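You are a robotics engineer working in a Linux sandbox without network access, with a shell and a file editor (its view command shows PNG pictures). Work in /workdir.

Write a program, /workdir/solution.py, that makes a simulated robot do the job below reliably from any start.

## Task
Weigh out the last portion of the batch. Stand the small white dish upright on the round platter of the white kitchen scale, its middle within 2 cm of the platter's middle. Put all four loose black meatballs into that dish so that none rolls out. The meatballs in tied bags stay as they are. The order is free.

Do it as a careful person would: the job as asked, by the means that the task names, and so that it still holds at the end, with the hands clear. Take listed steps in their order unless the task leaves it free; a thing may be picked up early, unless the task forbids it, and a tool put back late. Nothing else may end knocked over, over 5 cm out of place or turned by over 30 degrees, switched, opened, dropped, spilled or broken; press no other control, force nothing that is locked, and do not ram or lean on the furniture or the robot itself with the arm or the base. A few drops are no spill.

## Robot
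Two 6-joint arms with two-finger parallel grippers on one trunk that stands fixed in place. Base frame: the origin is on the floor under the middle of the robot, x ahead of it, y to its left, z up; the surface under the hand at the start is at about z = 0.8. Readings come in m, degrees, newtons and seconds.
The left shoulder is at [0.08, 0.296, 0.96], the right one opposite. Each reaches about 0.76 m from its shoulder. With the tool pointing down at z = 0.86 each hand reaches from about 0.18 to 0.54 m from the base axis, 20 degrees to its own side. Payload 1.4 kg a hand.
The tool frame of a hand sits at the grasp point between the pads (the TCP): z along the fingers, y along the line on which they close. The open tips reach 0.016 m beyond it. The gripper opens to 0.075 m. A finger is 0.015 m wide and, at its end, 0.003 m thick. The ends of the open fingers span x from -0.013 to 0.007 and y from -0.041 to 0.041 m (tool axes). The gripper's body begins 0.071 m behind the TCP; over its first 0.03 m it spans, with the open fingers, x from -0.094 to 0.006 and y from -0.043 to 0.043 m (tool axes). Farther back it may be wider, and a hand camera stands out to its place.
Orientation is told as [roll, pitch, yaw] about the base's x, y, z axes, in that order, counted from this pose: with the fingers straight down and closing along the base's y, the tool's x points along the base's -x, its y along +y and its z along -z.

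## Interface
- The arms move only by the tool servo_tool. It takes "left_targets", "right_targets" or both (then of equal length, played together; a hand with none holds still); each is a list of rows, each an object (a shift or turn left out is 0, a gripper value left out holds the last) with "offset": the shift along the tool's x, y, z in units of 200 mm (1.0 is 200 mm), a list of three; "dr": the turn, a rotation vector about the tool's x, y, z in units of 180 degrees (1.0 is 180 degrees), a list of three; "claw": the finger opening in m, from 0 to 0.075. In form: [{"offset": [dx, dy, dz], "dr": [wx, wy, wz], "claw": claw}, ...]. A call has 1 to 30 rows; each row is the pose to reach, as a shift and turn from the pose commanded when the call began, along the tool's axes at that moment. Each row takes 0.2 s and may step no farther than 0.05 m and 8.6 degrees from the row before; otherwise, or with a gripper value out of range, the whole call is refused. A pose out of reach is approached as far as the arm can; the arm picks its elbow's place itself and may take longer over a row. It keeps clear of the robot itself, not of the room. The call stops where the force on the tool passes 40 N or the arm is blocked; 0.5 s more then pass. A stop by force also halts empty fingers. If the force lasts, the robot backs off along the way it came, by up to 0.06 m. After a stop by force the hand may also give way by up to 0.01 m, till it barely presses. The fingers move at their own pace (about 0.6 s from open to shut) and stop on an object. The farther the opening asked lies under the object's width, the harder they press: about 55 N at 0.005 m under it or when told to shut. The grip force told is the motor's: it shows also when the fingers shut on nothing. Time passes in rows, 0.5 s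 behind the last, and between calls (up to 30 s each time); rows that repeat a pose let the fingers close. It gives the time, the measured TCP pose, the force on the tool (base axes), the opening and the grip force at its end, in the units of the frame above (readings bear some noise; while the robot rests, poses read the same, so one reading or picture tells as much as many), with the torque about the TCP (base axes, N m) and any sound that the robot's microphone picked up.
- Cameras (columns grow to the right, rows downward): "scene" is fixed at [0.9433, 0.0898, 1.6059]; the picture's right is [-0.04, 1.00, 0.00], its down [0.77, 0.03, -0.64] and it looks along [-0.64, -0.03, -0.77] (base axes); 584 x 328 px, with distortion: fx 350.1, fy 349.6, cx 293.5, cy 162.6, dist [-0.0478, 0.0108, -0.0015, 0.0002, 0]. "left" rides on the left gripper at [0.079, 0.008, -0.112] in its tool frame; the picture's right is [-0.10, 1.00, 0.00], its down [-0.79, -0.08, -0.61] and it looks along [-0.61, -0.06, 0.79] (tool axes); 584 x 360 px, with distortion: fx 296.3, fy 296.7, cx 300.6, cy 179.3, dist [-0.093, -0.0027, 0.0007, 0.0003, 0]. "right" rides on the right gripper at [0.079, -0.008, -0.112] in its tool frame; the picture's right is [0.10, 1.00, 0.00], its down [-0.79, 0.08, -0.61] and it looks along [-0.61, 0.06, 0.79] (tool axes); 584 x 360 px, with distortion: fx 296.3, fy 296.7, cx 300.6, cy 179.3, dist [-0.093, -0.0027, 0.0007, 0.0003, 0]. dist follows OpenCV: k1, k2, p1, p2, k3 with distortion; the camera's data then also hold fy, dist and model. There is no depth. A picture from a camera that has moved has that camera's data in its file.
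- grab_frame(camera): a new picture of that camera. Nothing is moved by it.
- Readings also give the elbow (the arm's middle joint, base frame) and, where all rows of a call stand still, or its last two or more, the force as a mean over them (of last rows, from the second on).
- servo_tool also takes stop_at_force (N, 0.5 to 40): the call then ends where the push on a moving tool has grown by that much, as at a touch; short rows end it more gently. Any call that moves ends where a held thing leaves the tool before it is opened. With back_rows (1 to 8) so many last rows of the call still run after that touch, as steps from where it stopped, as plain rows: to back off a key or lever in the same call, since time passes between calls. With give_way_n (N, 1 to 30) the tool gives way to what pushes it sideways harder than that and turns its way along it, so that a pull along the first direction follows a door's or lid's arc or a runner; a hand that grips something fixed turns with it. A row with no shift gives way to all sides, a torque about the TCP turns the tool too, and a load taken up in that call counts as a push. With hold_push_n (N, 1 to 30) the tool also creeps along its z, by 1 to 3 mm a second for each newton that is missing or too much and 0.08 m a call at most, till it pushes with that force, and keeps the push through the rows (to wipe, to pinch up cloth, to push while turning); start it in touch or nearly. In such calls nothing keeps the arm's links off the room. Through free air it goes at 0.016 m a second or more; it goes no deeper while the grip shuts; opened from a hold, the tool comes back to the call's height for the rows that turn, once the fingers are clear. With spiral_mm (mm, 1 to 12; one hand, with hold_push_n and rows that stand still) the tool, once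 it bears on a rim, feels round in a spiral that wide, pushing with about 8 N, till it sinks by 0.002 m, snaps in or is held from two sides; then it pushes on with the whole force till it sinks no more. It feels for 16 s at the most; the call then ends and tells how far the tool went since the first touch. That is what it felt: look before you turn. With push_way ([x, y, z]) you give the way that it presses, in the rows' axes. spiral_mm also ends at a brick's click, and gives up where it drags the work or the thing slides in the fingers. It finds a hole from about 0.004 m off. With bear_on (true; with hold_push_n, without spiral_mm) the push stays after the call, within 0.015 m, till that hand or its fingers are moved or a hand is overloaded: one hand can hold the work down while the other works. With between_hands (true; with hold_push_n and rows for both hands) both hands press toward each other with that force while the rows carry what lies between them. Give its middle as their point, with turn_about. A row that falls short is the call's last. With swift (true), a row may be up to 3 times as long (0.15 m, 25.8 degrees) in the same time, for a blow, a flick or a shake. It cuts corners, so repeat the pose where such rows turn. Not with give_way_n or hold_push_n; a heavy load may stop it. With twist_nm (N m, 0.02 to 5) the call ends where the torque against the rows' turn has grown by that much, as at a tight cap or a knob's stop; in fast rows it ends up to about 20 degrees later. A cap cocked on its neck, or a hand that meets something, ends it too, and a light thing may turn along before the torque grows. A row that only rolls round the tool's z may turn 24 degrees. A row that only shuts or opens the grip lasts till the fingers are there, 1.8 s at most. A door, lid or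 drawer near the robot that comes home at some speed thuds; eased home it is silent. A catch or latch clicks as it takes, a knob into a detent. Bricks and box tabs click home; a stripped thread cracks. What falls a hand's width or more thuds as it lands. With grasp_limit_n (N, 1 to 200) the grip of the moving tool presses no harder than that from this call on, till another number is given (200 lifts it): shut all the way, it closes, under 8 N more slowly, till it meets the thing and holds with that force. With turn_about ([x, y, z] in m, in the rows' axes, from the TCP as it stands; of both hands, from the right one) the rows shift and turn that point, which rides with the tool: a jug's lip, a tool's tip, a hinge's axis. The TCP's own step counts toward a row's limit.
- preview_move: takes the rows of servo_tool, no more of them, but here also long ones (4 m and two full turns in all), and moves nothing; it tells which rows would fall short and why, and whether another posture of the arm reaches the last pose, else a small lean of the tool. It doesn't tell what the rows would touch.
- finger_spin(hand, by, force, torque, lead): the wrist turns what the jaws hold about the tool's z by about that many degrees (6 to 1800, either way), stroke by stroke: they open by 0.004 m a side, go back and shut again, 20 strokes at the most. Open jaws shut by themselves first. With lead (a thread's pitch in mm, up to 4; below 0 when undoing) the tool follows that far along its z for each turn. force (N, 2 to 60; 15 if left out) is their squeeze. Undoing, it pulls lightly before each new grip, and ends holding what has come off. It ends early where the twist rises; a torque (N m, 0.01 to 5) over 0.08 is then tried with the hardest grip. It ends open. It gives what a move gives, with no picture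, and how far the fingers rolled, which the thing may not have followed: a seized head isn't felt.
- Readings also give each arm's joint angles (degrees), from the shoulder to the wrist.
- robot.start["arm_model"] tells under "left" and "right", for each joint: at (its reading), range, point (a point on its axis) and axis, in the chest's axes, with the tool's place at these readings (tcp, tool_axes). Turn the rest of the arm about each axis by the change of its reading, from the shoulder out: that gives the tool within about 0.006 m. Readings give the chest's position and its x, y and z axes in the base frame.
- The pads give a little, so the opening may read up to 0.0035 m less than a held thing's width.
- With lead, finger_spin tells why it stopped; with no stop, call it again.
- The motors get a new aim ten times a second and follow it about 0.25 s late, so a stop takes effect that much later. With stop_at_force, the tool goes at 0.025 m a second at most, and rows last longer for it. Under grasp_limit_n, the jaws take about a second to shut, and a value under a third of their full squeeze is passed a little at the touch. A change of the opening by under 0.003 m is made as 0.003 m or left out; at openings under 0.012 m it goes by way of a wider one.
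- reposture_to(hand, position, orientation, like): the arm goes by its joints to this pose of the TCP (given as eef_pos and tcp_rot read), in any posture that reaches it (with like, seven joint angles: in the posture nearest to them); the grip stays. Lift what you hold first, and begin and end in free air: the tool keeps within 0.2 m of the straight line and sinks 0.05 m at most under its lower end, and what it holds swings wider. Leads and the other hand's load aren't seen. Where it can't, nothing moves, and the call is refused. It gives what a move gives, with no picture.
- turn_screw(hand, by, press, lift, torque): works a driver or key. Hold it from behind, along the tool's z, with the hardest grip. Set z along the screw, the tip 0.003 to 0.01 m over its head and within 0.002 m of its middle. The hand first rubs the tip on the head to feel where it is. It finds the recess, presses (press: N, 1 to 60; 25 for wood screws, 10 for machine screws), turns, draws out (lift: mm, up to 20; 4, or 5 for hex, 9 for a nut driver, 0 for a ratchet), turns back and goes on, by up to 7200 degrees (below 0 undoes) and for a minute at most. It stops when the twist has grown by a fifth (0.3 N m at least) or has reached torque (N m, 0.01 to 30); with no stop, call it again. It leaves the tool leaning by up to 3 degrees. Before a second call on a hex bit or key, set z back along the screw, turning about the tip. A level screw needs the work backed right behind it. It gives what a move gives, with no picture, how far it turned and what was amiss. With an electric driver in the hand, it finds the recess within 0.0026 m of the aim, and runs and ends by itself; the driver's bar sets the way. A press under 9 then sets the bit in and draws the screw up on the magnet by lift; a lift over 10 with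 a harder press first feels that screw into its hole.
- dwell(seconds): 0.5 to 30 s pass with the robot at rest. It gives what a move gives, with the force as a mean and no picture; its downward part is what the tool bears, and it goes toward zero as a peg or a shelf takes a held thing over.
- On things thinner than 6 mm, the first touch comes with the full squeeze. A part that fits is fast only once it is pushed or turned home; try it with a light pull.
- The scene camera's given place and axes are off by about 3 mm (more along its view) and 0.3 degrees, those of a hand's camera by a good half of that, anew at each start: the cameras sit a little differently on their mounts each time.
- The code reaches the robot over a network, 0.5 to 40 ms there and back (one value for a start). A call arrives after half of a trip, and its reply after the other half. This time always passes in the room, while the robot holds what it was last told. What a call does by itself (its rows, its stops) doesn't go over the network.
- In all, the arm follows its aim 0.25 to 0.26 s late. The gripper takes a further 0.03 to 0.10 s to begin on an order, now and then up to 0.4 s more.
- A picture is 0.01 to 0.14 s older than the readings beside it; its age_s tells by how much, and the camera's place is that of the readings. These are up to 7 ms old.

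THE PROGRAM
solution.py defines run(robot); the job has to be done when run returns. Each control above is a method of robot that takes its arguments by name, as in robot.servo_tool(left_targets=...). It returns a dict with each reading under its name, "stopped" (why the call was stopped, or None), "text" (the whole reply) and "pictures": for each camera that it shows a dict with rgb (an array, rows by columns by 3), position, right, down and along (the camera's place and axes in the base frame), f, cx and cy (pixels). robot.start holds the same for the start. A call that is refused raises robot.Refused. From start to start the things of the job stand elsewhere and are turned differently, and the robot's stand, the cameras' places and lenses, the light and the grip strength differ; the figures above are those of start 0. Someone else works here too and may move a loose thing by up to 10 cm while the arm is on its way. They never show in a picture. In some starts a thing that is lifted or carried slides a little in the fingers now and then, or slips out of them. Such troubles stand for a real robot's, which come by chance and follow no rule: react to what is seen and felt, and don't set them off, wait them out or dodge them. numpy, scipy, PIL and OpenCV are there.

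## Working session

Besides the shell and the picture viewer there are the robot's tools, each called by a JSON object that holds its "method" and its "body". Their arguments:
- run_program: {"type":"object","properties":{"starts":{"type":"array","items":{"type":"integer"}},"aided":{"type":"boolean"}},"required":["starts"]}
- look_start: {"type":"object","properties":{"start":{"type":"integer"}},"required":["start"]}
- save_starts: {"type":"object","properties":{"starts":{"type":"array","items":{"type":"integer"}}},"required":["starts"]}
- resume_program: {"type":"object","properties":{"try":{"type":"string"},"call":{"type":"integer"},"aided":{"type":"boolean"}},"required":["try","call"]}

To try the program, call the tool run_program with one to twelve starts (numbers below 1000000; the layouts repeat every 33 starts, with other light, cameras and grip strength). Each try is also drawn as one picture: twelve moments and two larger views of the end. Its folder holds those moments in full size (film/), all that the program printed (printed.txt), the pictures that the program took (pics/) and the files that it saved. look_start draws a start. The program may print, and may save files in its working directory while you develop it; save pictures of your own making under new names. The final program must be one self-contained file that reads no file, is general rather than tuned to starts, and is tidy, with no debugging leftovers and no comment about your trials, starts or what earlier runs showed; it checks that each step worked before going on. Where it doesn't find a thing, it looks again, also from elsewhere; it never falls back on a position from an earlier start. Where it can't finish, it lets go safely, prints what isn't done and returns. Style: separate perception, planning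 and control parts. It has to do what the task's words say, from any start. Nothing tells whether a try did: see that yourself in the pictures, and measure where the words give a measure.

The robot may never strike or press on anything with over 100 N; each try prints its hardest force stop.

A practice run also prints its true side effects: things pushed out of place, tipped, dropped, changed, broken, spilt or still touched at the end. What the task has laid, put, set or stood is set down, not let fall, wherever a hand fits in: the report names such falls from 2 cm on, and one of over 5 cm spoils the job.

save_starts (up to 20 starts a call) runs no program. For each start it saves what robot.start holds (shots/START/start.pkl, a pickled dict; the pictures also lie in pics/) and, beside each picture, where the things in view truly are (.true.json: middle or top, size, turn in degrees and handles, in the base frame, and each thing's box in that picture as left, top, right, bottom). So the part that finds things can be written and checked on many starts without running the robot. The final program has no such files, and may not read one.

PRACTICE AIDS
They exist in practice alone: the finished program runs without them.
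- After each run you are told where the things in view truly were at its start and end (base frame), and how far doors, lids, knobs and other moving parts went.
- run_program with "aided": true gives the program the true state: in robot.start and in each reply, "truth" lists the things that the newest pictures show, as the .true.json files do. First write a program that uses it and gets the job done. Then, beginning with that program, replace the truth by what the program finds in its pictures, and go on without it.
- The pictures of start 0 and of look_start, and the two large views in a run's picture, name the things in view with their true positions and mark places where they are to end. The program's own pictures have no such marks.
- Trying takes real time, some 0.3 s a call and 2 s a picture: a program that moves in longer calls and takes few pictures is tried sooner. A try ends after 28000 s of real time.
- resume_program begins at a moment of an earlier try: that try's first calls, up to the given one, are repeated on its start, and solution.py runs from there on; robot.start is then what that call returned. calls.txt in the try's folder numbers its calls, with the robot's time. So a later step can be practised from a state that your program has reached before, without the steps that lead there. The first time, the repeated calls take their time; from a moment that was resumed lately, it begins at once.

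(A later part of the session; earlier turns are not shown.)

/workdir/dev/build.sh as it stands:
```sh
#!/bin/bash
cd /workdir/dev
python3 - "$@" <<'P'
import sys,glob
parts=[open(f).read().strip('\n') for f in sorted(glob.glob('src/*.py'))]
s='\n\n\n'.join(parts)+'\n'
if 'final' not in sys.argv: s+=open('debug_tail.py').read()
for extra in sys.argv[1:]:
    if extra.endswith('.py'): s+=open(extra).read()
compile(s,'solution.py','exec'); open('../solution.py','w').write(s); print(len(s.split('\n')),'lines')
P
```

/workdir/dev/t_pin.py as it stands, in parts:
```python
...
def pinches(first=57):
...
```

{"method": "run_program", "body": {"starts": [100,101,102,103,104,105,106,107,108,109,110,111], "aided": true}}

```text
start 100: the program ran to its end; ended at 286 s after 225 calls; force stops 0; side effects: none; picture: runs/106_start100/film.png
truly, at the start (base frame, m): dip dish middle [0.342, 0.153, 0.815], turned 157.0 degrees; scale platter middle [0.465, -0.08, 0.834], turned -90.0 degrees; black meatball middle [0.546, 0.17, 0.814], turned -14.0 degrees; black meatball middle [0.575, 0.115, 0.814], turned -173.0 degrees; black meatball middle [0.539, 0.229, 0.814], turned 145.0 degrees; black meatball middle [0.588, 0.226, 0.815], turned -56.0 degrees; light key middle [0.349, -0.136, 0.828], slid to -0.0 (shut 0.0, open 0.001); tare key middle [0.349, -0.114, 0.828], slid to -0.0 (shut 0.0, open 0.001); power key middle [0.349, -0.092, 0.828], slid to -0.0 (shut 0.0, open 0.001); kitchen scale middle [0.43, -0.08, 0.816], turned -90.0 degrees; tied meatball bag middle [0.662, -0.267, 0.839], turned -90.0 degrees; zip bag of flour middle [0.543, -0.53, 0.828], turned -76.0 degrees; zip bag of flour middle [0.551, -0.536, 0.82], turned -83.0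 degrees; zip bag of flour middle [0.559, -0.542, 0.812], turned -93.0 degrees; pack of plastic bags middle [0.669, -0.413, 0.811], turned -92.0 degrees; zip bag of flour middle [0.567, -0.546, 0.804], turned -86.0 degrees
truly, at the end (base frame, m): dip dish middle [0.468, -0.083, 0.853], turned -152.0 degrees; scale platter middle [0.465, -0.08, 0.834], turned -90.0 degrees; black meatball middle [0.459, -0.1, 0.859], turned -123.0 degrees; black meatball middle [0.484, -0.096, 0.859], turned -109.0 degrees; black meatball middle [0.477, -0.072, 0.858], turned -172.0 degrees; black meatball middle [0.451, -0.075, 0.859], turned -59.0 degrees; power key middle [0.349, -0.092, 0.828], slid to -0.0 (shut 0.0, open 0.001); kitchen scale middle [0.43, -0.08, 0.816], turned -90.0 degrees; light key middle [0.349, -0.136, 0.828], slid to -0.0 (shut 0.0, open 0.001); tare key middle [0.349, -0.114, 0.828], slid to -0.0 (shut 0.0, open 0.001); zip bag of flour middle [0.543, -0.53, 0.828], turned -76.0 degrees; zip bag of flour middle [0.551, -0.536, 0.82], turned -83.0 degrees; steel tray middle [0.659, 0.18, 0.824], turned -93.0 degrees; zip bag of flour middle [0.559, -0.542, 0.812], turned -93.0 degrees; zip bag of flour middle [0.567, -0.546, 0.804], turned -86.0 degrees; pack of plastic bags middle [0.669, -0.413, 0.811], turned -92.0 degrees
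truly, parts that move: light key slides from 0 (shut) to 1 (open) mm: -0 at the start, -0 to -0 on the way, -0 at the end; tare key slides from 0 (shut) to 1 (open) mm: -0 at the start, -0 to -0 on the way, -0 at the end; power key slides from 0 (shut) to 1 (open) mm: -0 at the start, -0 to -0 on the way, -0 at the end
Done: the dish stands on the platter with all the meatballs in it.

start 101: the program ran to its end; ended at 335 s after 273 calls; force stops 0; side effects: none; picture: runs/106_start101/film.png
truly, at the start (base frame, m): dip dish middle [0.374, 0.181, 0.815], turned 131.0 degrees; scale platter middle [0.465, -0.08, 0.834], turned -90.0 degrees; black meatball middle [0.546, 0.17, 0.814], turned -14.0 degrees; black meatball middle [0.575, 0.115, 0.814], turned -173.0 degrees; black meatball middle [0.539, 0.229, 0.814], turned 145.0 degrees; black meatball middle [0.588, 0.226, 0.815], turned -56.0 degrees; light key middle [0.349, -0.136, 0.828], slid to -0.0 (shut 0.0, open 0.001); tare key middle [0.349, -0.114, 0.828], slid to -0.0 (shut 0.0, open 0.001); power key middle [0.349, -0.092, 0.828], slid to -0.0 (shut 0.0, open 0.001); kitchen scale middle [0.43, -0.08, 0.816], turned -90.0 degrees; tied meatball bag middle [0.662, -0.267, 0.839], turned -90.0 degrees; zip bag of flour middle [0.543, -0.53, 0.828], turned -76.0 degrees; zip bag of flour middle [0.551, -0.536, 0.82], turned -83.0 degrees; zip bag of flour middle [0.559, -0.542, 0.812], turned -93.0 degrees; pack of plastic bags middle [0.669, -0.413, 0.811], turned -92.0 degrees; zip bag of flour middle [0.567, -0.546, 0.804], turned -86.0 degrees
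truly, at the end (base frame, m): dip dish middle [0.467, -0.083, 0.853], turned 44.0 degrees; scale platter middle [0.465, -0.08, 0.834], turned -90.0 degrees; black meatball middle [0.463, -0.102, 0.86], turned -120.0 degrees; black meatball middle [0.488, -0.088, 0.859], turned -116.0 degrees; black meatball middle [0.476, -0.066, 0.859], turned 36.0 degrees; black meatball middle [0.453, -0.078, 0.859], turned -36.0 degrees; power key middle [0.349, -0.092, 0.828], slid to -0.0 (shut 0.0, open 0.001); light key middle [0.349, -0.136, 0.828], slid to -0.0 (shut 0.0, open 0.001); kitchen scale middle [0.43, -0.08, 0.816], turned -90.0 degrees; tare key middle [0.349, -0.114, 0.828], slid to -0.0 (shut 0.0, open 0.001); zip bag of flour middle [0.543, -0.53, 0.828], turned -76.0 degrees; zip bag of flour middle [0.551, -0.536, 0.82], turned -83.0 degrees; steel tray middle [0.659, 0.18, 0.824], turned -93.0 degrees; zip bag of flour middle [0.559, -0.542, 0.812], turned -93.0 degrees; zip bag of flour middle [0.567, -0.546, 0.804], turned -86.0 degrees; pack of plastic bags middle [0.669, -0.413, 0.811], turned -92.0 degrees
truly, parts that move: light key slides from 0 (shut) to 1 (open) mm: -0 at the start, -0 to -0 on the way, -0 at the end; tare key slides from 0 (shut) to 1 (open) mm: -0 at the start, -0 to -0 on the way, -0 at the end; power key slides from 0 (shut) to 1 (open) mm: -0 at the start, -0 to -0 on the way, -0 at the end
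Done: the dish stands on the platter with all the meatballs in it.

start 102: the program ran to its end; ended at 297 s after 227 calls; force stops 0; side effects: none; picture: runs/106_start102/film.png
truly, at the start (base frame, m): dip dish middle [0.472, 0.191, 0.815], turned -115.0 degrees; scale platter middle [0.515, -0.08, 0.834], turned -90.0 degrees; black meatball middle [0.596, 0.17, 0.814], turned -14.0 degrees; black meatball middle [0.625, 0.115, 0.814], turned -173.0 degrees; black meatball middle [0.589, 0.229, 0.814], turned 145.0 degrees; black meatball middle [0.638, 0.226, 0.815], turned -56.0 degrees; light key middle [0.399, -0.136, 0.828], slid to -0.0 (shut 0.0, open 0.001); tare key middle [0.399, -0.114, 0.828], slid to -0.0 (shut 0.0, open 0.001); power key middle [0.399, -0.092, 0.828], slid to -0.0 (shut 0.0, open 0.001); kitchen scale middle [0.48, -0.08, 0.816], turned -90.0 degrees; zip bag of flour middle [0.593, -0.53, 0.828], turned -76.0 degrees; zip bag of flour middle [0.601, -0.536, 0.82], turned -83.0 degrees; tied meatball bag middle [0.712, -0.267, 0.839], turned -90.0 degrees; zip bag of flour middle [0.609, -0.542, 0.812], turned -93.0 degrees; zip bag of flour middle [0.617, -0.546, 0.804], turned -86.0 degrees; pack of plastic bags middle [0.719, -0.413, 0.811], turned -92.0 degrees
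truly, at the end (base frame, m): dip dish middle [0.518, -0.081, 0.853], turned 126.0 degrees; scale platter middle [0.515, -0.08, 0.834], turned -90.0 degrees; black meatball middle [0.509, -0.098, 0.859], turned -113.0 degrees; black meatball middle [0.536, -0.089, 0.859], turned -142.0 degrees; black meatball middle [0.531, -0.065, 0.86], turned -168.0 degrees; black meatball middle [0.499, -0.073, 0.86], turned -67.0 degrees; power key middle [0.399, -0.092, 0.828], slid to -0.0 (shut 0.0, open 0.001); tare key middle [0.399, -0.114, 0.828], slid to -0.0 (shut 0.0, open 0.001); kitchen scale middle [0.48, -0.08, 0.816], turned -90.0 degrees; light key middle [0.399, -0.136, 0.828], slid to -0.0 (shut 0.0, open 0.001); zip bag of flour middle [0.593, -0.53, 0.828], turned -76.0 degrees; zip bag of flour middle [0.601, -0.536, 0.82], turned -83.0 degrees; zip bag of flour middle [0.609, -0.542, 0.812], turned -93.0 degrees; steel tray middle [0.709, 0.18, 0.824], turned -93.0 degrees; zip bag of flour middle [0.617, -0.546, 0.804], turned -86.0 degrees
truly, parts that move: light key slides from 0 (shut) to 1 (open) mm: -0 at the start, -0 to -0 on the way, -0 at the end; tare key slides from 0 (shut) to 1 (open) mm: -0 at the start, -0 to -0 on the way, -0 at the end; power key slides from 0 (shut) to 1 (open) mm: -0 at the start, -0 to -0 on the way, -0 at the end
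Done: the dish stands on the platter with all the meatballs in it.

start 103: the program ran to its end; ended at 347 s after 274 calls; force stops 0; side effects: none; picture: runs/106_start103/film.png
truly, at the start (base frame, m): dip dish middle [0.37, 0.173, 0.815], turned -16.0 degrees; scale platter middle [0.465, -0.08, 0.834], turned -90.0 degrees; black meatball middle [0.546, 0.17, 0.814], turned -14.0 degrees; black meatball middle [0.575, 0.115, 0.814], turned -173.0 degrees; black meatball middle [0.539, 0.229, 0.814], turned 145.0 degrees; black meatball middle [0.588, 0.226, 0.815], turned -56.0 degrees; light key middle [0.349, -0.136, 0.828], slid to -0.0 (shut 0.0, open 0.001); tare key middle [0.349, -0.114, 0.828], slid to -0.0 (shut 0.0, open 0.001); power key middle [0.349, -0.092, 0.828], slid to -0.0 (shut 0.0, open 0.001); kitchen scale middle [0.43, -0.08, 0.816], turned -90.0 degrees; tied meatball bag middle [0.662, -0.267, 0.839], turned -90.0 degrees; zip bag of flour middle [0.543, -0.53, 0.828], turned -76.0 degrees; zip bag of flour middle [0.551, -0.536, 0.82], turned -83.0 degrees; zip bag of flour middle [0.559, -0.542, 0.812], turned -93.0 degrees; pack of plastic bags middle [0.669, -0.413, 0.811], turned -92.0 degrees; zip bag of flour middle [0.567, -0.546, 0.804], turned -86.0 degrees
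truly, at the end (base frame, m): dip dish middle [0.464, -0.082, 0.853], turned -111.0 degrees; scale platter middle [0.465, -0.08, 0.834], turned -90.0 degrees; black meatball middle [0.445, -0.083, 0.86], turned 0.0 degrees; black meatball middle [0.481, -0.082, 0.857], turned -138.0 degrees; black meatball middle [0.463, -0.062, 0.858], turned 80.0 degrees; black meatball middle [0.461, -0.102, 0.859], turned -157.0 degrees; power key middle [0.349, -0.092, 0.828], slid to -0.0 (shut 0.0, open 0.001); light key middle [0.349, -0.136, 0.828], slid to -0.0 (shut 0.0, open 0.001); kitchen scale middle [0.43, -0.08, 0.816], turned -90.0 degrees; tare key middle [0.349, -0.114, 0.828], slid to -0.0 (shut 0.0, open 0.001); zip bag of flour middle [0.543, -0.53, 0.828], turned -76.0 degrees; zip bag of flour middle [0.551, -0.536, 0.82], turned -83.0 degrees; zip bag of flour middle [0.559, -0.542, 0.812], turned -93.0 degrees; steel tray middle [0.659, 0.18, 0.824], turned -93.0 degrees; zip bag of flour middle [0.567, -0.546, 0.804], turned -86.0 degrees; pack of plastic bags middle [0.669, -0.413, 0.811], turned -92.0 degrees
truly, parts that move: light key slides from 0 (shut) to 1 (open) mm: -0 at the start, -0 to -0 on the way, -0 at the end; tare key slides from 0 (shut) to 1 (open) mm: -0 at the start, -0 to -0 on the way, -0 at the end; power key slides from 0 (shut) to 1 (open) mm: -0 at the start, -0 to -0 on the way, -0 at the end
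Done: the dish stands on the platter with all the meatballs in it.

start 104: the program ran to its end; ended at 305 s after 233 calls; force stops 0; side effects: none; picture: runs/106_start104/film.png
truly, at the start (base frame, m): dip dish middle [0.467, 0.264, 0.815], turned -18.0 degrees; scale platter middle [0.515, -0.03, 0.834], turned -90.0 degrees; black meatball middle [0.596, 0.22, 0.814], turned -14.0 degrees; black meatball middle [0.625, 0.165, 0.814], turned -173.0 degrees; black meatball middle [0.589, 0.279, 0.814], turned 145.0 degrees; black meatball middle [0.638, 0.276, 0.815], turned -56.0 degrees; light key middle [0.399, -0.086, 0.828], slid to -0.0 (shut 0.0, open 0.001); tare key middle [0.399, -0.064, 0.828], slid to -0.0 (shut 0.0, open 0.001); power key middle [0.399, -0.042, 0.828], slid to -0.0 (shut 0.0, open 0.001); zip bag of flour middle [0.593, -0.48, 0.828], turned -76.0 degrees; zip bag of flour middle [0.601, -0.486, 0.82], turned -83.0 degrees; kitchen scale middle [0.48, -0.03, 0.816], turned -90.0 degrees; zip bag of flour middle [0.609, -0.492, 0.812], turned -93.0 degrees; zip bag of flour middle [0.617, -0.496, 0.804], turned -86.0 degrees; tied meatball bag middle [0.712, -0.217, 0.839], turned -90.0 degrees; pack of plastic bags middle [0.719, -0.363, 0.811], turned -92.0 degrees
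truly, at the end (base frame, m): dip dish middle [0.515, -0.037, 0.853], turned -121.0 degrees; scale platter middle [0.515, -0.03, 0.834], turned -90.0 degrees; black meatball middle [0.507, -0.05, 0.859], turned 39.0 degrees; black meatball middle [0.532, -0.051, 0.859], turned -124.0 degrees; black meatball middle [0.495, -0.026, 0.859], turned 95.0 degrees; black meatball middle [0.525, -0.025, 0.859], turned -6.0 degrees; power key middle [0.399, -0.042, 0.828], slid to -0.0 (shut 0.0, open 0.001); tare key middle [0.399, -0.064, 0.828], slid to -0.0 (shut 0.0, open 0.001); kitchen scale middle [0.48, -0.03, 0.816], turned -90.0 degrees; light key middle [0.399, -0.086, 0.828], slid to -0.0 (shut 0.0, open 0.001); zip bag of flour middle [0.593, -0.48, 0.828], turned -76.0 degrees; zip bag of flour middle [0.601, -0.486, 0.82], turned -83.0 degrees; zip bag of flour middle [0.609, -0.492, 0.812], turned -93.0 degrees; zip bag of flour middle [0.617, -0.496, 0.804], turned -86.0 degrees; steel tray middle [0.709, 0.23, 0.824], turned -93.0 degrees
truly, parts that move: light key slides from 0 (shut) to 1 (open) mm: -0 at the start, -0 to -0 on the way, -0 at the end; tare key slides from 0 (shut) to 1 (open) mm: -0 at the start, -0 to -0 on the way, -0 at the end; power key slides from 0 (shut) to 1 (open) mm: -0 at the start, -0 to -0 on the way, -0 at the end
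Done: the dish stands on the platter with all the meatballs in it.

start 105: the program ran to its end; ended at 292 s after 223 calls; force stops 0; side effects: none; picture: runs/106_start105/film.png
truly, at the start (base frame, m): dip dish middle [0.47, 0.114, 0.815], turned 171.0 degrees; scale platter middle [0.515, -0.08, 0.834], turned -90.0 degrees; black meatball middle [0.596, 0.17, 0.814], turned -14.0 degrees; black meatball middle [0.625, 0.115, 0.814], turned -173.0 degrees; black meatball middle [0.589, 0.229, 0.814], turned 145.0 degrees; black meatball middle [0.638, 0.226, 0.815], turned -56.0 degrees; light key middle [0.399, -0.136, 0.828], slid to -0.0 (shut 0.0, open 0.001); tare key middle [0.399, -0.114, 0.828], slid to -0.0 (shut 0.0, open 0.001); power key middle [0.399, -0.092, 0.828], slid to -0.0 (shut 0.0, open 0.001); kitchen scale middle [0.48, -0.08, 0.816], turned -90.0 degrees; zip bag of flour middle [0.593, -0.53, 0.828], turned -76.0 degrees; zip bag of flour middle [0.601, -0.536, 0.82], turned -83.0 degrees; tied meatball bag middle [0.712, -0.267, 0.839], turned -90.0 degrees; zip bag of flour middle [0.609, -0.542, 0.812], turned -93.0 degrees; zip bag of flour middle [0.617, -0.546, 0.804], turned -86.0 degrees; pack of plastic bags middle [0.719, -0.413, 0.811], turned -92.0 degrees
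truly, at the end (base frame, m): dip dish middle [0.516, -0.083, 0.853], turned 57.0 degrees; scale platter middle [0.515, -0.08, 0.834], turned -90.0 degrees; black meatball middle [0.505, -0.099, 0.859], turned -128.0 degrees; black meatball middle [0.532, -0.097, 0.859], turned -130.0 degrees; black meatball middle [0.529, -0.072, 0.858], turned -179.0 degrees; black meatball middle [0.497, -0.074, 0.86], turned -47.0 degrees; power key middle [0.399, -0.092, 0.828], slid to -0.0 (shut 0.0, open 0.001); kitchen scale middle [0.48, -0.08, 0.816], turned -90.0 degrees; tare key middle [0.399, -0.114, 0.828], slid to -0.0 (shut 0.0, open 0.001); light key middle [0.399, -0.136, 0.828], slid to -0.0 (shut 0.0, open 0.001); zip bag of flour middle [0.593, -0.53, 0.828], turned -76.0 degrees; zip bag of flour middle [0.601, -0.536, 0.82], turned -83.0 degrees; steel tray middle [0.709, 0.18, 0.824], turned -93.0 degrees; zip bag of flour middle [0.609, -0.542, 0.812], turned -93.0 degrees; zip bag of flour middle [0.617, -0.546, 0.804], turned -86.0 degrees
truly, parts that move: light key slides from 0 (shut) to 1 (open) mm: -0 at the start, -0 to -0 on the way, -0 at the end; tare key slides from 0 (shut) to 1 (open) mm: -0 at the start, -0 to -0 on the way, -0 at the end; power key slides from 0 (shut) to 1 (open) mm: -0 at the start, -0 to -0 on the way, -0 at the end
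Done: the dish stands on the platter with all the meatballs in it.

start 106: the program ran to its end; ended at 300 s after 234 calls; force stops 0; side effects: none; picture: runs/106_start106/film.png
truly, at the start (base frame, m): dip dish middle [0.35, 0.117, 0.815], turned -142.0 degrees; scale platter middle [0.465, -0.08, 0.834], turned -90.0 degrees; black meatball middle [0.546, 0.17, 0.814], turned -14.0 degrees; black meatball middle [0.575, 0.115, 0.814], turned -173.0 degrees; black meatball middle [0.539, 0.229, 0.814], turned 145.0 degrees; black meatball middle [0.588, 0.226, 0.815], turned -56.0 degrees; light key middle [0.349, -0.136, 0.828], slid to -0.0 (shut 0.0, open 0.001); tare key middle [0.349, -0.114, 0.828], slid to -0.0 (shut 0.0, open 0.001); power key middle [0.349, -0.092, 0.828], slid to -0.0 (shut 0.0, open 0.001); kitchen scale middle [0.43, -0.08, 0.816], turned -90.0 degrees; tied meatball bag middle [0.662, -0.267, 0.839], turned -90.0 degrees; zip bag of flour middle [0.543, -0.53, 0.828], turned -76.0 degrees; zip bag of flour middle [0.551, -0.536, 0.82], turned -83.0 degrees; zip bag of flour middle [0.559, -0.542, 0.812], turned -93.0 degrees; pack of plastic bags middle [0.669, -0.413, 0.811], turned -92.0 degrees; zip bag of flour middle [0.567, -0.546, 0.804], turned -86.0 degrees
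truly, at the end (base frame, m): dip dish middle [0.465, -0.078, 0.853], turned -90.0 degrees; scale platter middle [0.465, -0.08, 0.834], turned -90.0 degrees; black meatball middle [0.454, -0.094, 0.86], turned 23.0 degrees; black meatball middle [0.48, -0.093, 0.86], turned -123.0 degrees; black meatball middle [0.475, -0.068, 0.858], turned 161.0 degrees; black meatball middle [0.451, -0.063, 0.859], turned -93.0 degrees; power key middle [0.349, -0.092, 0.828], slid to -0.0 (shut 0.0, open 0.001); kitchen scale middle [0.43, -0.08, 0.816], turned -90.0 degrees; light key middle [0.349, -0.136, 0.828], slid to -0.0 (shut 0.0, open 0.001); tare key middle [0.349, -0.114, 0.828], slid to -0.0 (shut 0.0, open 0.001); zip bag of flour middle [0.543, -0.53, 0.828], turned -76.0 degrees; steel tray middle [0.659, 0.18, 0.824], turned -93.0 degrees; zip bag of flour middle [0.551, -0.536, 0.82], turned -83.0 degrees; zip bag of flour middle [0.559, -0.542, 0.812], turned -93.0 degrees; zip bag of flour middle [0.567, -0.546, 0.804], turned -86.0 degrees; pack of plastic bags middle [0.669, -0.413, 0.811], turned -92.0 degrees
truly, parts that move: light key slides from 0 (shut) to 1 (open) mm: -0 at the start, -0 to -0 on the way, -0 at the end; tare key slides from 0 (shut) to 1 (open) mm: -0 at the start, -0 to -0 on the way, -0 at the end; power key slides from 0 (shut) to 1 (open) mm: -0 at the start, -0 to -0 on the way, -0 at the end
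Done: the dish stands on the platter with all the meatballs in it.

start 107: the program ran to its end; ended at 318 s after 250 calls; force stops 0; side effects: none; picture: runs/106_start107/film.png
truly, at the start (base frame, m): dip dish middle [0.36, 0.141, 0.815], turned 152.0 degrees; scale platter middle [0.565, -0.08, 0.834], turned -90.0 degrees; black meatball middle [0.646, 0.17, 0.814], turned -14.0 degrees; black meatball middle [0.675, 0.115, 0.814], turned -173.0 degrees; black meatball middle [0.639, 0.229, 0.814], turned 145.0 degrees; black meatball middle [0.688, 0.226, 0.815], turned -56.0 degrees; power key middle [0.449, -0.092, 0.828], slid to -0.0 (shut 0.0, open 0.001); tare key middle [0.449, -0.114, 0.828], slid to -0.0 (shut 0.0, open 0.001); light key middle [0.449, -0.136, 0.828], slid to -0.0 (shut 0.0, open 0.001); kitchen scale middle [0.53, -0.08, 0.816], turned -90.0 degrees
truly, at the end (base frame, m): dip dish middle [0.564, -0.082, 0.853], turned 51.0 degrees; scale platter middle [0.565, -0.08, 0.834], turned -90.0 degrees; black meatball middle [0.579, -0.093, 0.859], turned -51.0 degrees; black meatball middle [0.574, -0.065, 0.857], turned -100.0 degrees; black meatball middle [0.548, -0.073, 0.858], turned 132.0 degrees; black meatball middle [0.554, -0.1, 0.859], turned -47.0 degrees; power key middle [0.449, -0.092, 0.828], slid to -0.0 (shut 0.0, open 0.001); tare key middle [0.449, -0.114, 0.828], slid to -0.0 (shut 0.0, open 0.001); kitchen scale middle [0.53, -0.08, 0.816], turned -90.0 degrees; light key middle [0.449, -0.136, 0.828], slid to -0.0 (shut 0.0, open 0.001); zip bag of flour middle [0.643, -0.53, 0.828], turned -76.0 degrees; zip bag of flour middle [0.651, -0.536, 0.82], turned -83.0 degrees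; steel tray middle [0.759, 0.18, 0.824], turned -93.0 degrees
truly, parts that move: power key slides from 0 (shut) to 1 (open) mm: -0 at the start, -0 to -0 on the way, -0 at the end; tare key slides from 0 (shut) to 1 (open) mm: -0 at the start, -0 to -0 on the way, -0 at the end; light key slides from 0 (shut) to 1 (open) mm: -0 at the start, -0 to -0 on the way, -0 at the end
Done: the dish stands on the platter with all the meatballs in it.

start 108: the program ran to its end; ended at 266 s after 209 calls; force stops 0; side effects: none; picture: runs/106_start108/film.png
truly, at the start (base frame, m): dip dish middle [0.307, 0.186, 0.815], turned 84.0 degrees; scale platter middle [0.465, -0.08, 0.834], turned -90.0 degrees; black meatball middle [0.546, 0.17, 0.814], turned -14.0 degrees; black meatball middle [0.575, 0.115, 0.814], turned -173.0 degrees; black meatball middle [0.539, 0.229, 0.814], turned 145.0 degrees; black meatball middle [0.588, 0.226, 0.815], turned -56.0 degrees; light key middle [0.349, -0.136, 0.828], slid to -0.0 (shut 0.0, open 0.001); tare key middle [0.349, -0.114, 0.828], slid to -0.0 (shut 0.0, open 0.001); power key middle [0.349, -0.092, 0.828], slid to -0.0 (shut 0.0, open 0.001); kitchen scale middle [0.43, -0.08, 0.816], turned -90.0 degrees; tied meatball bag middle [0.662, -0.267, 0.839], turned -90.0 degrees; zip bag of flour middle [0.543, -0.53, 0.828], turned -76.0 degrees; zip bag of flour middle [0.551, -0.536, 0.82], turned -83.0 degrees; zip bag of flour middle [0.559, -0.542, 0.812], turned -93.0 degrees; pack of plastic bags middle [0.669, -0.413, 0.811], turned -92.0 degrees; zip bag of flour middle [0.567, -0.546, 0.804], turned -86.0 degrees
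truly, at the end (base frame, m): dip dish middle [0.466, -0.083, 0.853], turned 20.0 degrees; scale platter middle [0.466, -0.08, 0.834], turned -90.0 degrees; black meatball middle [0.455, -0.099, 0.859], turned -106.0 degrees; black meatball middle [0.472, -0.071, 0.857], turned -129.0 degrees; black meatball middle [0.48, -0.098, 0.86], turned 96.0 degrees; black meatball middle [0.447, -0.074, 0.86], turned -30.0 degrees; power key middle [0.349, -0.092, 0.828], slid to -0.0 (shut 0.0, open 0.001); kitchen scale middle [0.43, -0.08, 0.816], turned -90.0 degrees; light key middle [0.349, -0.136, 0.828], slid to -0.0 (shut 0.0, open 0.001); tare key middle [0.349, -0.114, 0.828], slid to -0.0 (shut 0.0, open 0.001); zip bag of flour middle [0.543, -0.53, 0.828], turned -76.0 degrees; zip bag of flour middle [0.551, -0.536, 0.82], turned -83.0 degrees; steel tray middle [0.659, 0.18, 0.824], turned -93.0 degrees; zip bag of flour middle [0.559, -0.542, 0.812], turned -93.0 degrees; pack of plastic bags middle [0.669, -0.413, 0.811], turned -92.0 degrees
truly, parts that move: light key slides from 0 (shut) to 1 (open) mm: -0 at the start, -0 to -0 on the way, -0 at the end; tare key slides from 0 (shut) to 1 (open) mm: -0 at the start, -0 to -0 on the way, -0 at the end; power key slides from 0 (shut) to 1 (open) mm: -0 at the start, -0 to -0 on the way, -0 at the end
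Done: the dish stands on the platter with all the meatballs in it.

start 109: the program ran to its end; ended at 302 s after 241 calls; force stops 0; side effects: none; picture: runs/106_start109/film.png
truly, at the start (base frame, m): dip dish middle [0.348, 0.135, 0.815], turned -136.0 degrees; scale platter middle [0.515, -0.03, 0.834], turned -90.0 degrees; black meatball middle [0.596, 0.22, 0.814], turned -14.0 degrees; black meatball middle [0.625, 0.165, 0.814], turned -173.0 degrees; black meatball middle [0.589, 0.279, 0.814], turned 145.0 degrees; black meatball middle [0.638, 0.276, 0.815], turned -56.0 degrees; light key middle [0.399, -0.086, 0.828], slid to -0.0 (shut 0.0, open 0.001); tare key middle [0.399, -0.064, 0.828], slid to -0.0 (shut 0.0, open 0.001); power key middle [0.399, -0.042, 0.828], slid to -0.0 (shut 0.0, open 0.001); zip bag of flour middle [0.593, -0.48, 0.828], turned -76.0 degrees; zip bag of flour middle [0.601, -0.486, 0.82], turned -83.0 degrees; kitchen scale middle [0.48, -0.03, 0.816], turned -90.0 degrees; zip bag of flour middle [0.609, -0.492, 0.812], turned -93.0 degrees; zip bag of flour middle [0.617, -0.496, 0.804], turned -86.0 degrees; tied meatball bag middle [0.712, -0.217, 0.839], turned -90.0 degrees; pack of plastic bags middle [0.719, -0.363, 0.811], turned -92.0 degrees
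truly, at the end (base frame, m): dip dish middle [0.521, -0.034, 0.853], turned -70.0 degrees; scale platter middle [0.515, -0.03, 0.834], turned -90.0 degrees; black meatball middle [0.509, -0.046, 0.859], turned 32.0 degrees; black meatball middle [0.533, -0.052, 0.859], turned -112.0 degrees; black meatball middle [0.536, -0.018, 0.859], turned 137.0 degrees; black meatball middle [0.509, -0.017, 0.859], turned -103.0 degrees; power key middle [0.399, -0.042, 0.828], slid to -0.0 (shut 0.0, open 0.001); tare key middle [0.399, -0.064, 0.828], slid to -0.0 (shut 0.0, open 0.001); kitchen scale middle [0.48, -0.03, 0.816], turned -90.0 degrees; light key middle [0.399, -0.086, 0.828], slid to -0.0 (shut 0.0, open 0.001); zip bag of flour middle [0.593, -0.48, 0.828], turned -76.0 degrees; zip bag of flour middle [0.601, -0.486, 0.82], turned -83.0 degrees; zip bag of flour middle [0.609, -0.492, 0.812], turned -93.0 degrees; zip bag of flour middle [0.617, -0.496, 0.804], turned -86.0 degrees; steel tray middle [0.709, 0.23, 0.824], turned -93.0 degrees
truly, parts that move: light key slides from 0 (shut) to 1 (open) mm: -0 at the start, -0 to -0 on the way, -0 at the end; tare key slides from 0 (shut) to 1 (open) mm: -0 at the start, -0 to -0 on the way, -0 at the end; power key slides from 0 (shut) to 1 (open) mm: -0 at the start, -0 to -0 on the way, -0 at the end
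Done: the dish stands on the platter with all the meatballs in it.

start 110: the program ran to its end; ended at 290 s after 229 calls; force stops 0; side effects: none; picture: runs/106_start110/film.png
truly, at the start (base frame, m): dip dish middle [0.4, 0.153, 0.815], turned -155.0 degrees; scale platter middle [0.465, -0.03, 0.834], turned -90.0 degrees; black meatball middle [0.546, 0.22, 0.814], turned -14.0 degrees; black meatball middle [0.575, 0.165, 0.814], turned -173.0 degrees; black meatball middle [0.539, 0.279, 0.814], turned 145.0 degrees; black meatball middle [0.588, 0.276, 0.815], turned -56.0 degrees; light key middle [0.349, -0.086, 0.828], slid to -0.0 (shut 0.0, open 0.001); zip bag of flour middle [0.543, -0.48, 0.828], turned -76.0 degrees; tare key middle [0.349, -0.064, 0.828], slid to -0.0 (shut 0.0, open 0.001); zip bag of flour middle [0.551, -0.486, 0.82], turned -83.0 degrees; zip bag of flour middle [0.559, -0.492, 0.812], turned -93.0 degrees; power key middle [0.349, -0.042, 0.828], slid to -0.0 (shut 0.0, open 0.001); zip bag of flour middle [0.567, -0.496, 0.804], turned -86.0 degrees; kitchen scale middle [0.43, -0.03, 0.816], turned -90.0 degrees; tied meatball bag middle [0.662, -0.217, 0.839], turned -90.0 degrees; pack of plastic bags middle [0.669, -0.363, 0.811], turned -92.0 degrees
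truly, at the end (base frame, m): dip dish middle [0.466, -0.029, 0.853], turned 137.0 degrees; scale platter middle [0.466, -0.03, 0.834], turned -90.0 degrees; black meatball middle [0.449, -0.017, 0.858], turned 107.0 degrees; black meatball middle [0.485, -0.038, 0.859], turned -119.0 degrees; black meatball middle [0.476, -0.012, 0.859], turned 175.0 degrees; black meatball middle [0.458, -0.04, 0.859], turned -166.0 degrees; power key middle [0.349, -0.042, 0.828], slid to -0.0 (shut 0.0, open 0.001); kitchen scale middle [0.43, -0.03, 0.816], turned -90.0 degrees; tare key middle [0.349, -0.064, 0.828], slid to -0.0 (shut 0.0, open 0.001); light key middle [0.349, -0.086, 0.828], slid to -0.0 (shut 0.0, open 0.001); zip bag of flour middle [0.543, -0.48, 0.828], turned -76.0 degrees; zip bag of flour middle [0.551, -0.486, 0.82], turned -83.0 degrees; zip bag of flour middle [0.559, -0.492, 0.812], turned -93.0 degrees; zip bag of flour middle [0.567, -0.496, 0.804], turned -86.0 degrees; steel tray middle [0.659, 0.23, 0.824], turned -93.0 degrees; pack of plastic bags middle [0.669, -0.363, 0.811], turned -92.0 degrees
truly, parts that move: light key slides from 0 (shut) to 1 (open) mm: -0 at the start, -0 to -0 on the way, -0 at the end; tare key slides from 0 (shut) to 1 (open) mm: -0 at the start, -0 to -0 on the way, -0 at the end; power key slides from 0 (shut) to 1 (open) mm: -0 at the start, -0 to -0 on the way, -0 at the end
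Done: the dish stands on the platter with all the meatballs in it.

start 111: the program ran to its end; ended at 337 s after 267 calls; force stops 0; side effects: none; picture: runs/106_start111/film.png
truly, at the start (base frame, m): dip dish middle [0.48, 0.196, 0.815], turned 2.0 degrees; scale platter middle [0.515, -0.08, 0.834], turned -90.0 degrees; black meatball middle [0.596, 0.17, 0.814], turned -14.0 degrees; black meatball middle [0.625, 0.115, 0.814], turned -173.0 degrees; black meatball middle [0.589, 0.229, 0.814], turned 145.0 degrees; black meatball middle [0.638, 0.226, 0.815], turned -56.0 degrees; light key middle [0.399, -0.136, 0.828], slid to -0.0 (shut 0.0, open 0.001); tare key middle [0.399, -0.114, 0.828], slid to -0.0 (shut 0.0, open 0.001); power key middle [0.399, -0.092, 0.828], slid to -0.0 (shut 0.0, open 0.001); kitchen scale middle [0.48, -0.08, 0.816], turned -90.0 degrees; zip bag of flour middle [0.593, -0.53, 0.828], turned -76.0 degrees; zip bag of flour middle [0.601, -0.536, 0.82], turned -83.0 degrees; tied meatball bag middle [0.712, -0.267, 0.839], turned -90.0 degrees; zip bag of flour middle [0.609, -0.542, 0.812], turned -93.0 degrees; zip bag of flour middle [0.617, -0.546, 0.804], turned -86.0 degrees; pack of plastic bags middle [0.719, -0.413, 0.811], turned -92.0 degrees
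truly, at the end (base frame, m): dip dish middle [0.517, -0.082, 0.853], turned -103.0 degrees; scale platter middle [0.515, -0.08, 0.834], turned -90.0 degrees; black meatball middle [0.519, -0.102, 0.859], turned -73.0 degrees; black meatball middle [0.531, -0.077, 0.857], turned -165.0 degrees; black meatball middle [0.511, -0.06, 0.859], turned -149.0 degrees; black meatball middle [0.498, -0.086, 0.859], turned -18.0 degrees; power key middle [0.399, -0.092, 0.828], slid to -0.0 (shut 0.0, open 0.001); kitchen scale middle [0.48, -0.08, 0.816], turned -90.0 degrees; tare key middle [0.399, -0.114, 0.828], slid to -0.0 (shut 0.0, open 0.001); light key middle [0.399, -0.136, 0.828], slid to -0.0 (shut 0.0, open 0.001); zip bag of flour middle [0.593, -0.53, 0.828], turned -76.0 degrees; steel tray middle [0.709, 0.18, 0.824], turned -93.0 degrees; zip bag of flour middle [0.601, -0.536, 0.82], turned -83.0 degrees; zip bag of flour middle [0.609, -0.542, 0.812], turned -93.0 degrees; zip bag of flour middle [0.617, -0.546, 0.804], turned -86.0 degrees
truly, parts that move: light key slides from 0 (shut) to 1 (open) mm: -0 at the start, -0 to -0 on the way, -0 at the end; tare key slides from 0 (shut) to 1 (open) mm: -0 at the start, -0 to -0 on the way, -0 at the end; power key slides from 0 (shut) to 1 (open) mm: -0 at the start, -0 to -0 on the way, -0 at the end
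Setback: something is in the way of the fingers at the ball.
Done: the dish stands on the platter with all the meatballs in it.
```

```bash
cd /workdir/dev; cp -r src src_bak_106; python3 t_pin.py | grep "^10[3-6]"; python3 - <<'P'
from t_pin import *
A=list(pinches(102)); print(len(A),'pinches',sum(len(t) for _,t,_ in A),'tries')
print('final',np.percentile([np.mean(t[-1][2][1]) for _,t,_ in A],[0,5,50,95,99,100]).round(2), 'max any',max(max(y[1]) for _,t,_ in A for x in t for y in x))
st=np.array([x[1][0]-x[2][0] for _,t,_ in A for x in t]); print('steps',np.unique(st.round(1),return_counts=True))
P
grep -n -B14 -A3 "SETBACK" ../runs/106_start111/dbg.txt | cut -c1-190
```

```text
104  4 27.9/0.0>24.8/0.13 | 26.9/0.0>24.0/0.74 | 26.0/0.1>23.1/1.80 
105  3 29.0/0.0>25.9/0.10 | 28.0/0.1>25.1/0.53 | 27.0/0.0>24.3/1.60 SB  the dish is not where it was < move_bal
115 pinches 477 tries
final [0.76 0.8  1.04 1.6  1.79 1.8 ] max any 2.0
steps (array([-5.1, -3.8,  2.5,  2.6,  2.7,  2.8,  2.9,  3. ,  3.1,  3.2,  3.3,
        3.4]), array([  1,   1,   2,   6,  36,  83, 150,  82,  78,  35,   2,   1]))
252- 247.8   in dish [[4, -18], [-20, -2], [10, 6]]
253- 247.8 == take_ball call 195
254- 247.8   plan take_ball at [585.8 226.3 814.5] off [-3.8 -0.1  8.4] tilt 12 lean 0 open 44 room 6.7 q [ 8. 63. 42. 59. 91. 10.]
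255- 249.4   claw 0.044 -> 0.0440 grip 0.1
256- 252.1   move left [575.1 219.6 888.9] miss [ 0.5 -1.5 -2.9] F [-10.9, 0.9, -2.3] open 0.0440 sq 0.1 sag [-0.1 -0.1 -0.4  0.6 -0.  -0.2]
257- 252.1 LOOK #26 left arm [-9.2 -1.4 -7.7] 1.9deg b[-1.1, 0.4, -0.0] b0.46 t0.32 / b1.00 t0.79 
258- 252.1   plan take_ball at [584.6 226.6 814.5] off [-2.6  0.3  9.7] tilt 15 lean 0 open 38 room 6.4 q [ 8. 59. 49. 51. 89.  0.]
259- 255.2   claw 0.038 -> 0.0381 grip 0.0
260- 256.7   move left [580.2 224.9 902.9] miss [-0.3 -1.4  0.5] F [13.3, -3.0, 2.6] open 0.0381 sq 0.2 sag [-0.2 -0.1  0.2  0.2 -0.1 -0.1]
261- 258.9   move left [589.  225.5 865.9] miss [-1.5  0.7 -0.7] F [-6.4, 1.4, -0.2] open 0.0381 sq 0.1 sag [-0.1 -0.2  0.3 -0.2 -0.   0.1]
262- 258.9 LOOK #27 left arm [ 9.4 -0.9  9.9] 1.9deg b[0.0, 0.1, -0.0] b0.02 t0.29 / b1.00 t0.79 
263- 260.4   move left [584.3 225.5 830.5] miss [-1.7  0.3 -8.6] F [7.4, -0.6, 0.1] open 0.0381 sq 0.0 sag [-0.1 -1.3  0.6 -0.3 -0.1  0.1]
264- 261.6   move left [589.7 224.4 837.9] miss [ 1.5 -0.4  7.8] F [-6.1, 1.1, 0.0] open 0.0381 sq 0.1 sag [-0.1  0.1  0.2 -0.   0.   0.1]
265- 261.6   LANDED [ 1.4 -0.4  7.4] ang 1.6 F [-6.1, 1.1, 0.0]
266: 261.6 SETBACK something is in the way of the fingers at the ball < move_ball take_ball reach_for
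267- 261.6 == recover call 204
268- 263.9   move left [588.3 223.6 902.9] miss [-0.7 -1.  -3.4] F [-10.8, 1.9, -2.5] open 0.0381 sq 0.1 sag [-0.1 -0.1 -0.5  0.3  0.1  0.2]
269- 263.9 == survey call 205
```

```bash
cd /workdir/dev; ./build.sh final; grep -n "truth\|open(\|pickle\|hook" ../solution.py; md5sum ../solution.py; tail -30 ../solution.py
```

```text
1478 lines
e8cc8bf24cb38a5888dc7d6acad1cdab  ../solution.py
            return self.move_dish
        return self.move_ball if self.loose else None

    def report(self):
        undone = []
        if not (self.estimate.known >= {'scale', 'dish'} and self.dish_is_placed(0.02)):
            undone.append("the dish is not seen in the middle of the scale's platter")
        if self.loose or len(self.served) < BALL_COUNT:
            undone.append(f'only {len(self.served)} of the {BALL_COUNT} meatballs are seen in the dish')
        if undone:
            print(f"Not done: {'; '.join(undone)}.")
        else:
            print('Done: the dish stands on the platter with all the meatballs in it.')

    def run(self):
        self.attempt(self.park_other_arm)
        for steps_left in range(self.STEP_LIMIT, -1, -1):
            if self.attempt(self.survey):
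                step = self.next_step()
                if step is None or not steps_left:
                    break
                if self.attempt(step):
                    self.setbacks = 0
                    continue
            self.recover()
        self.report()


def run(robot):
    Job(robot).run()
```

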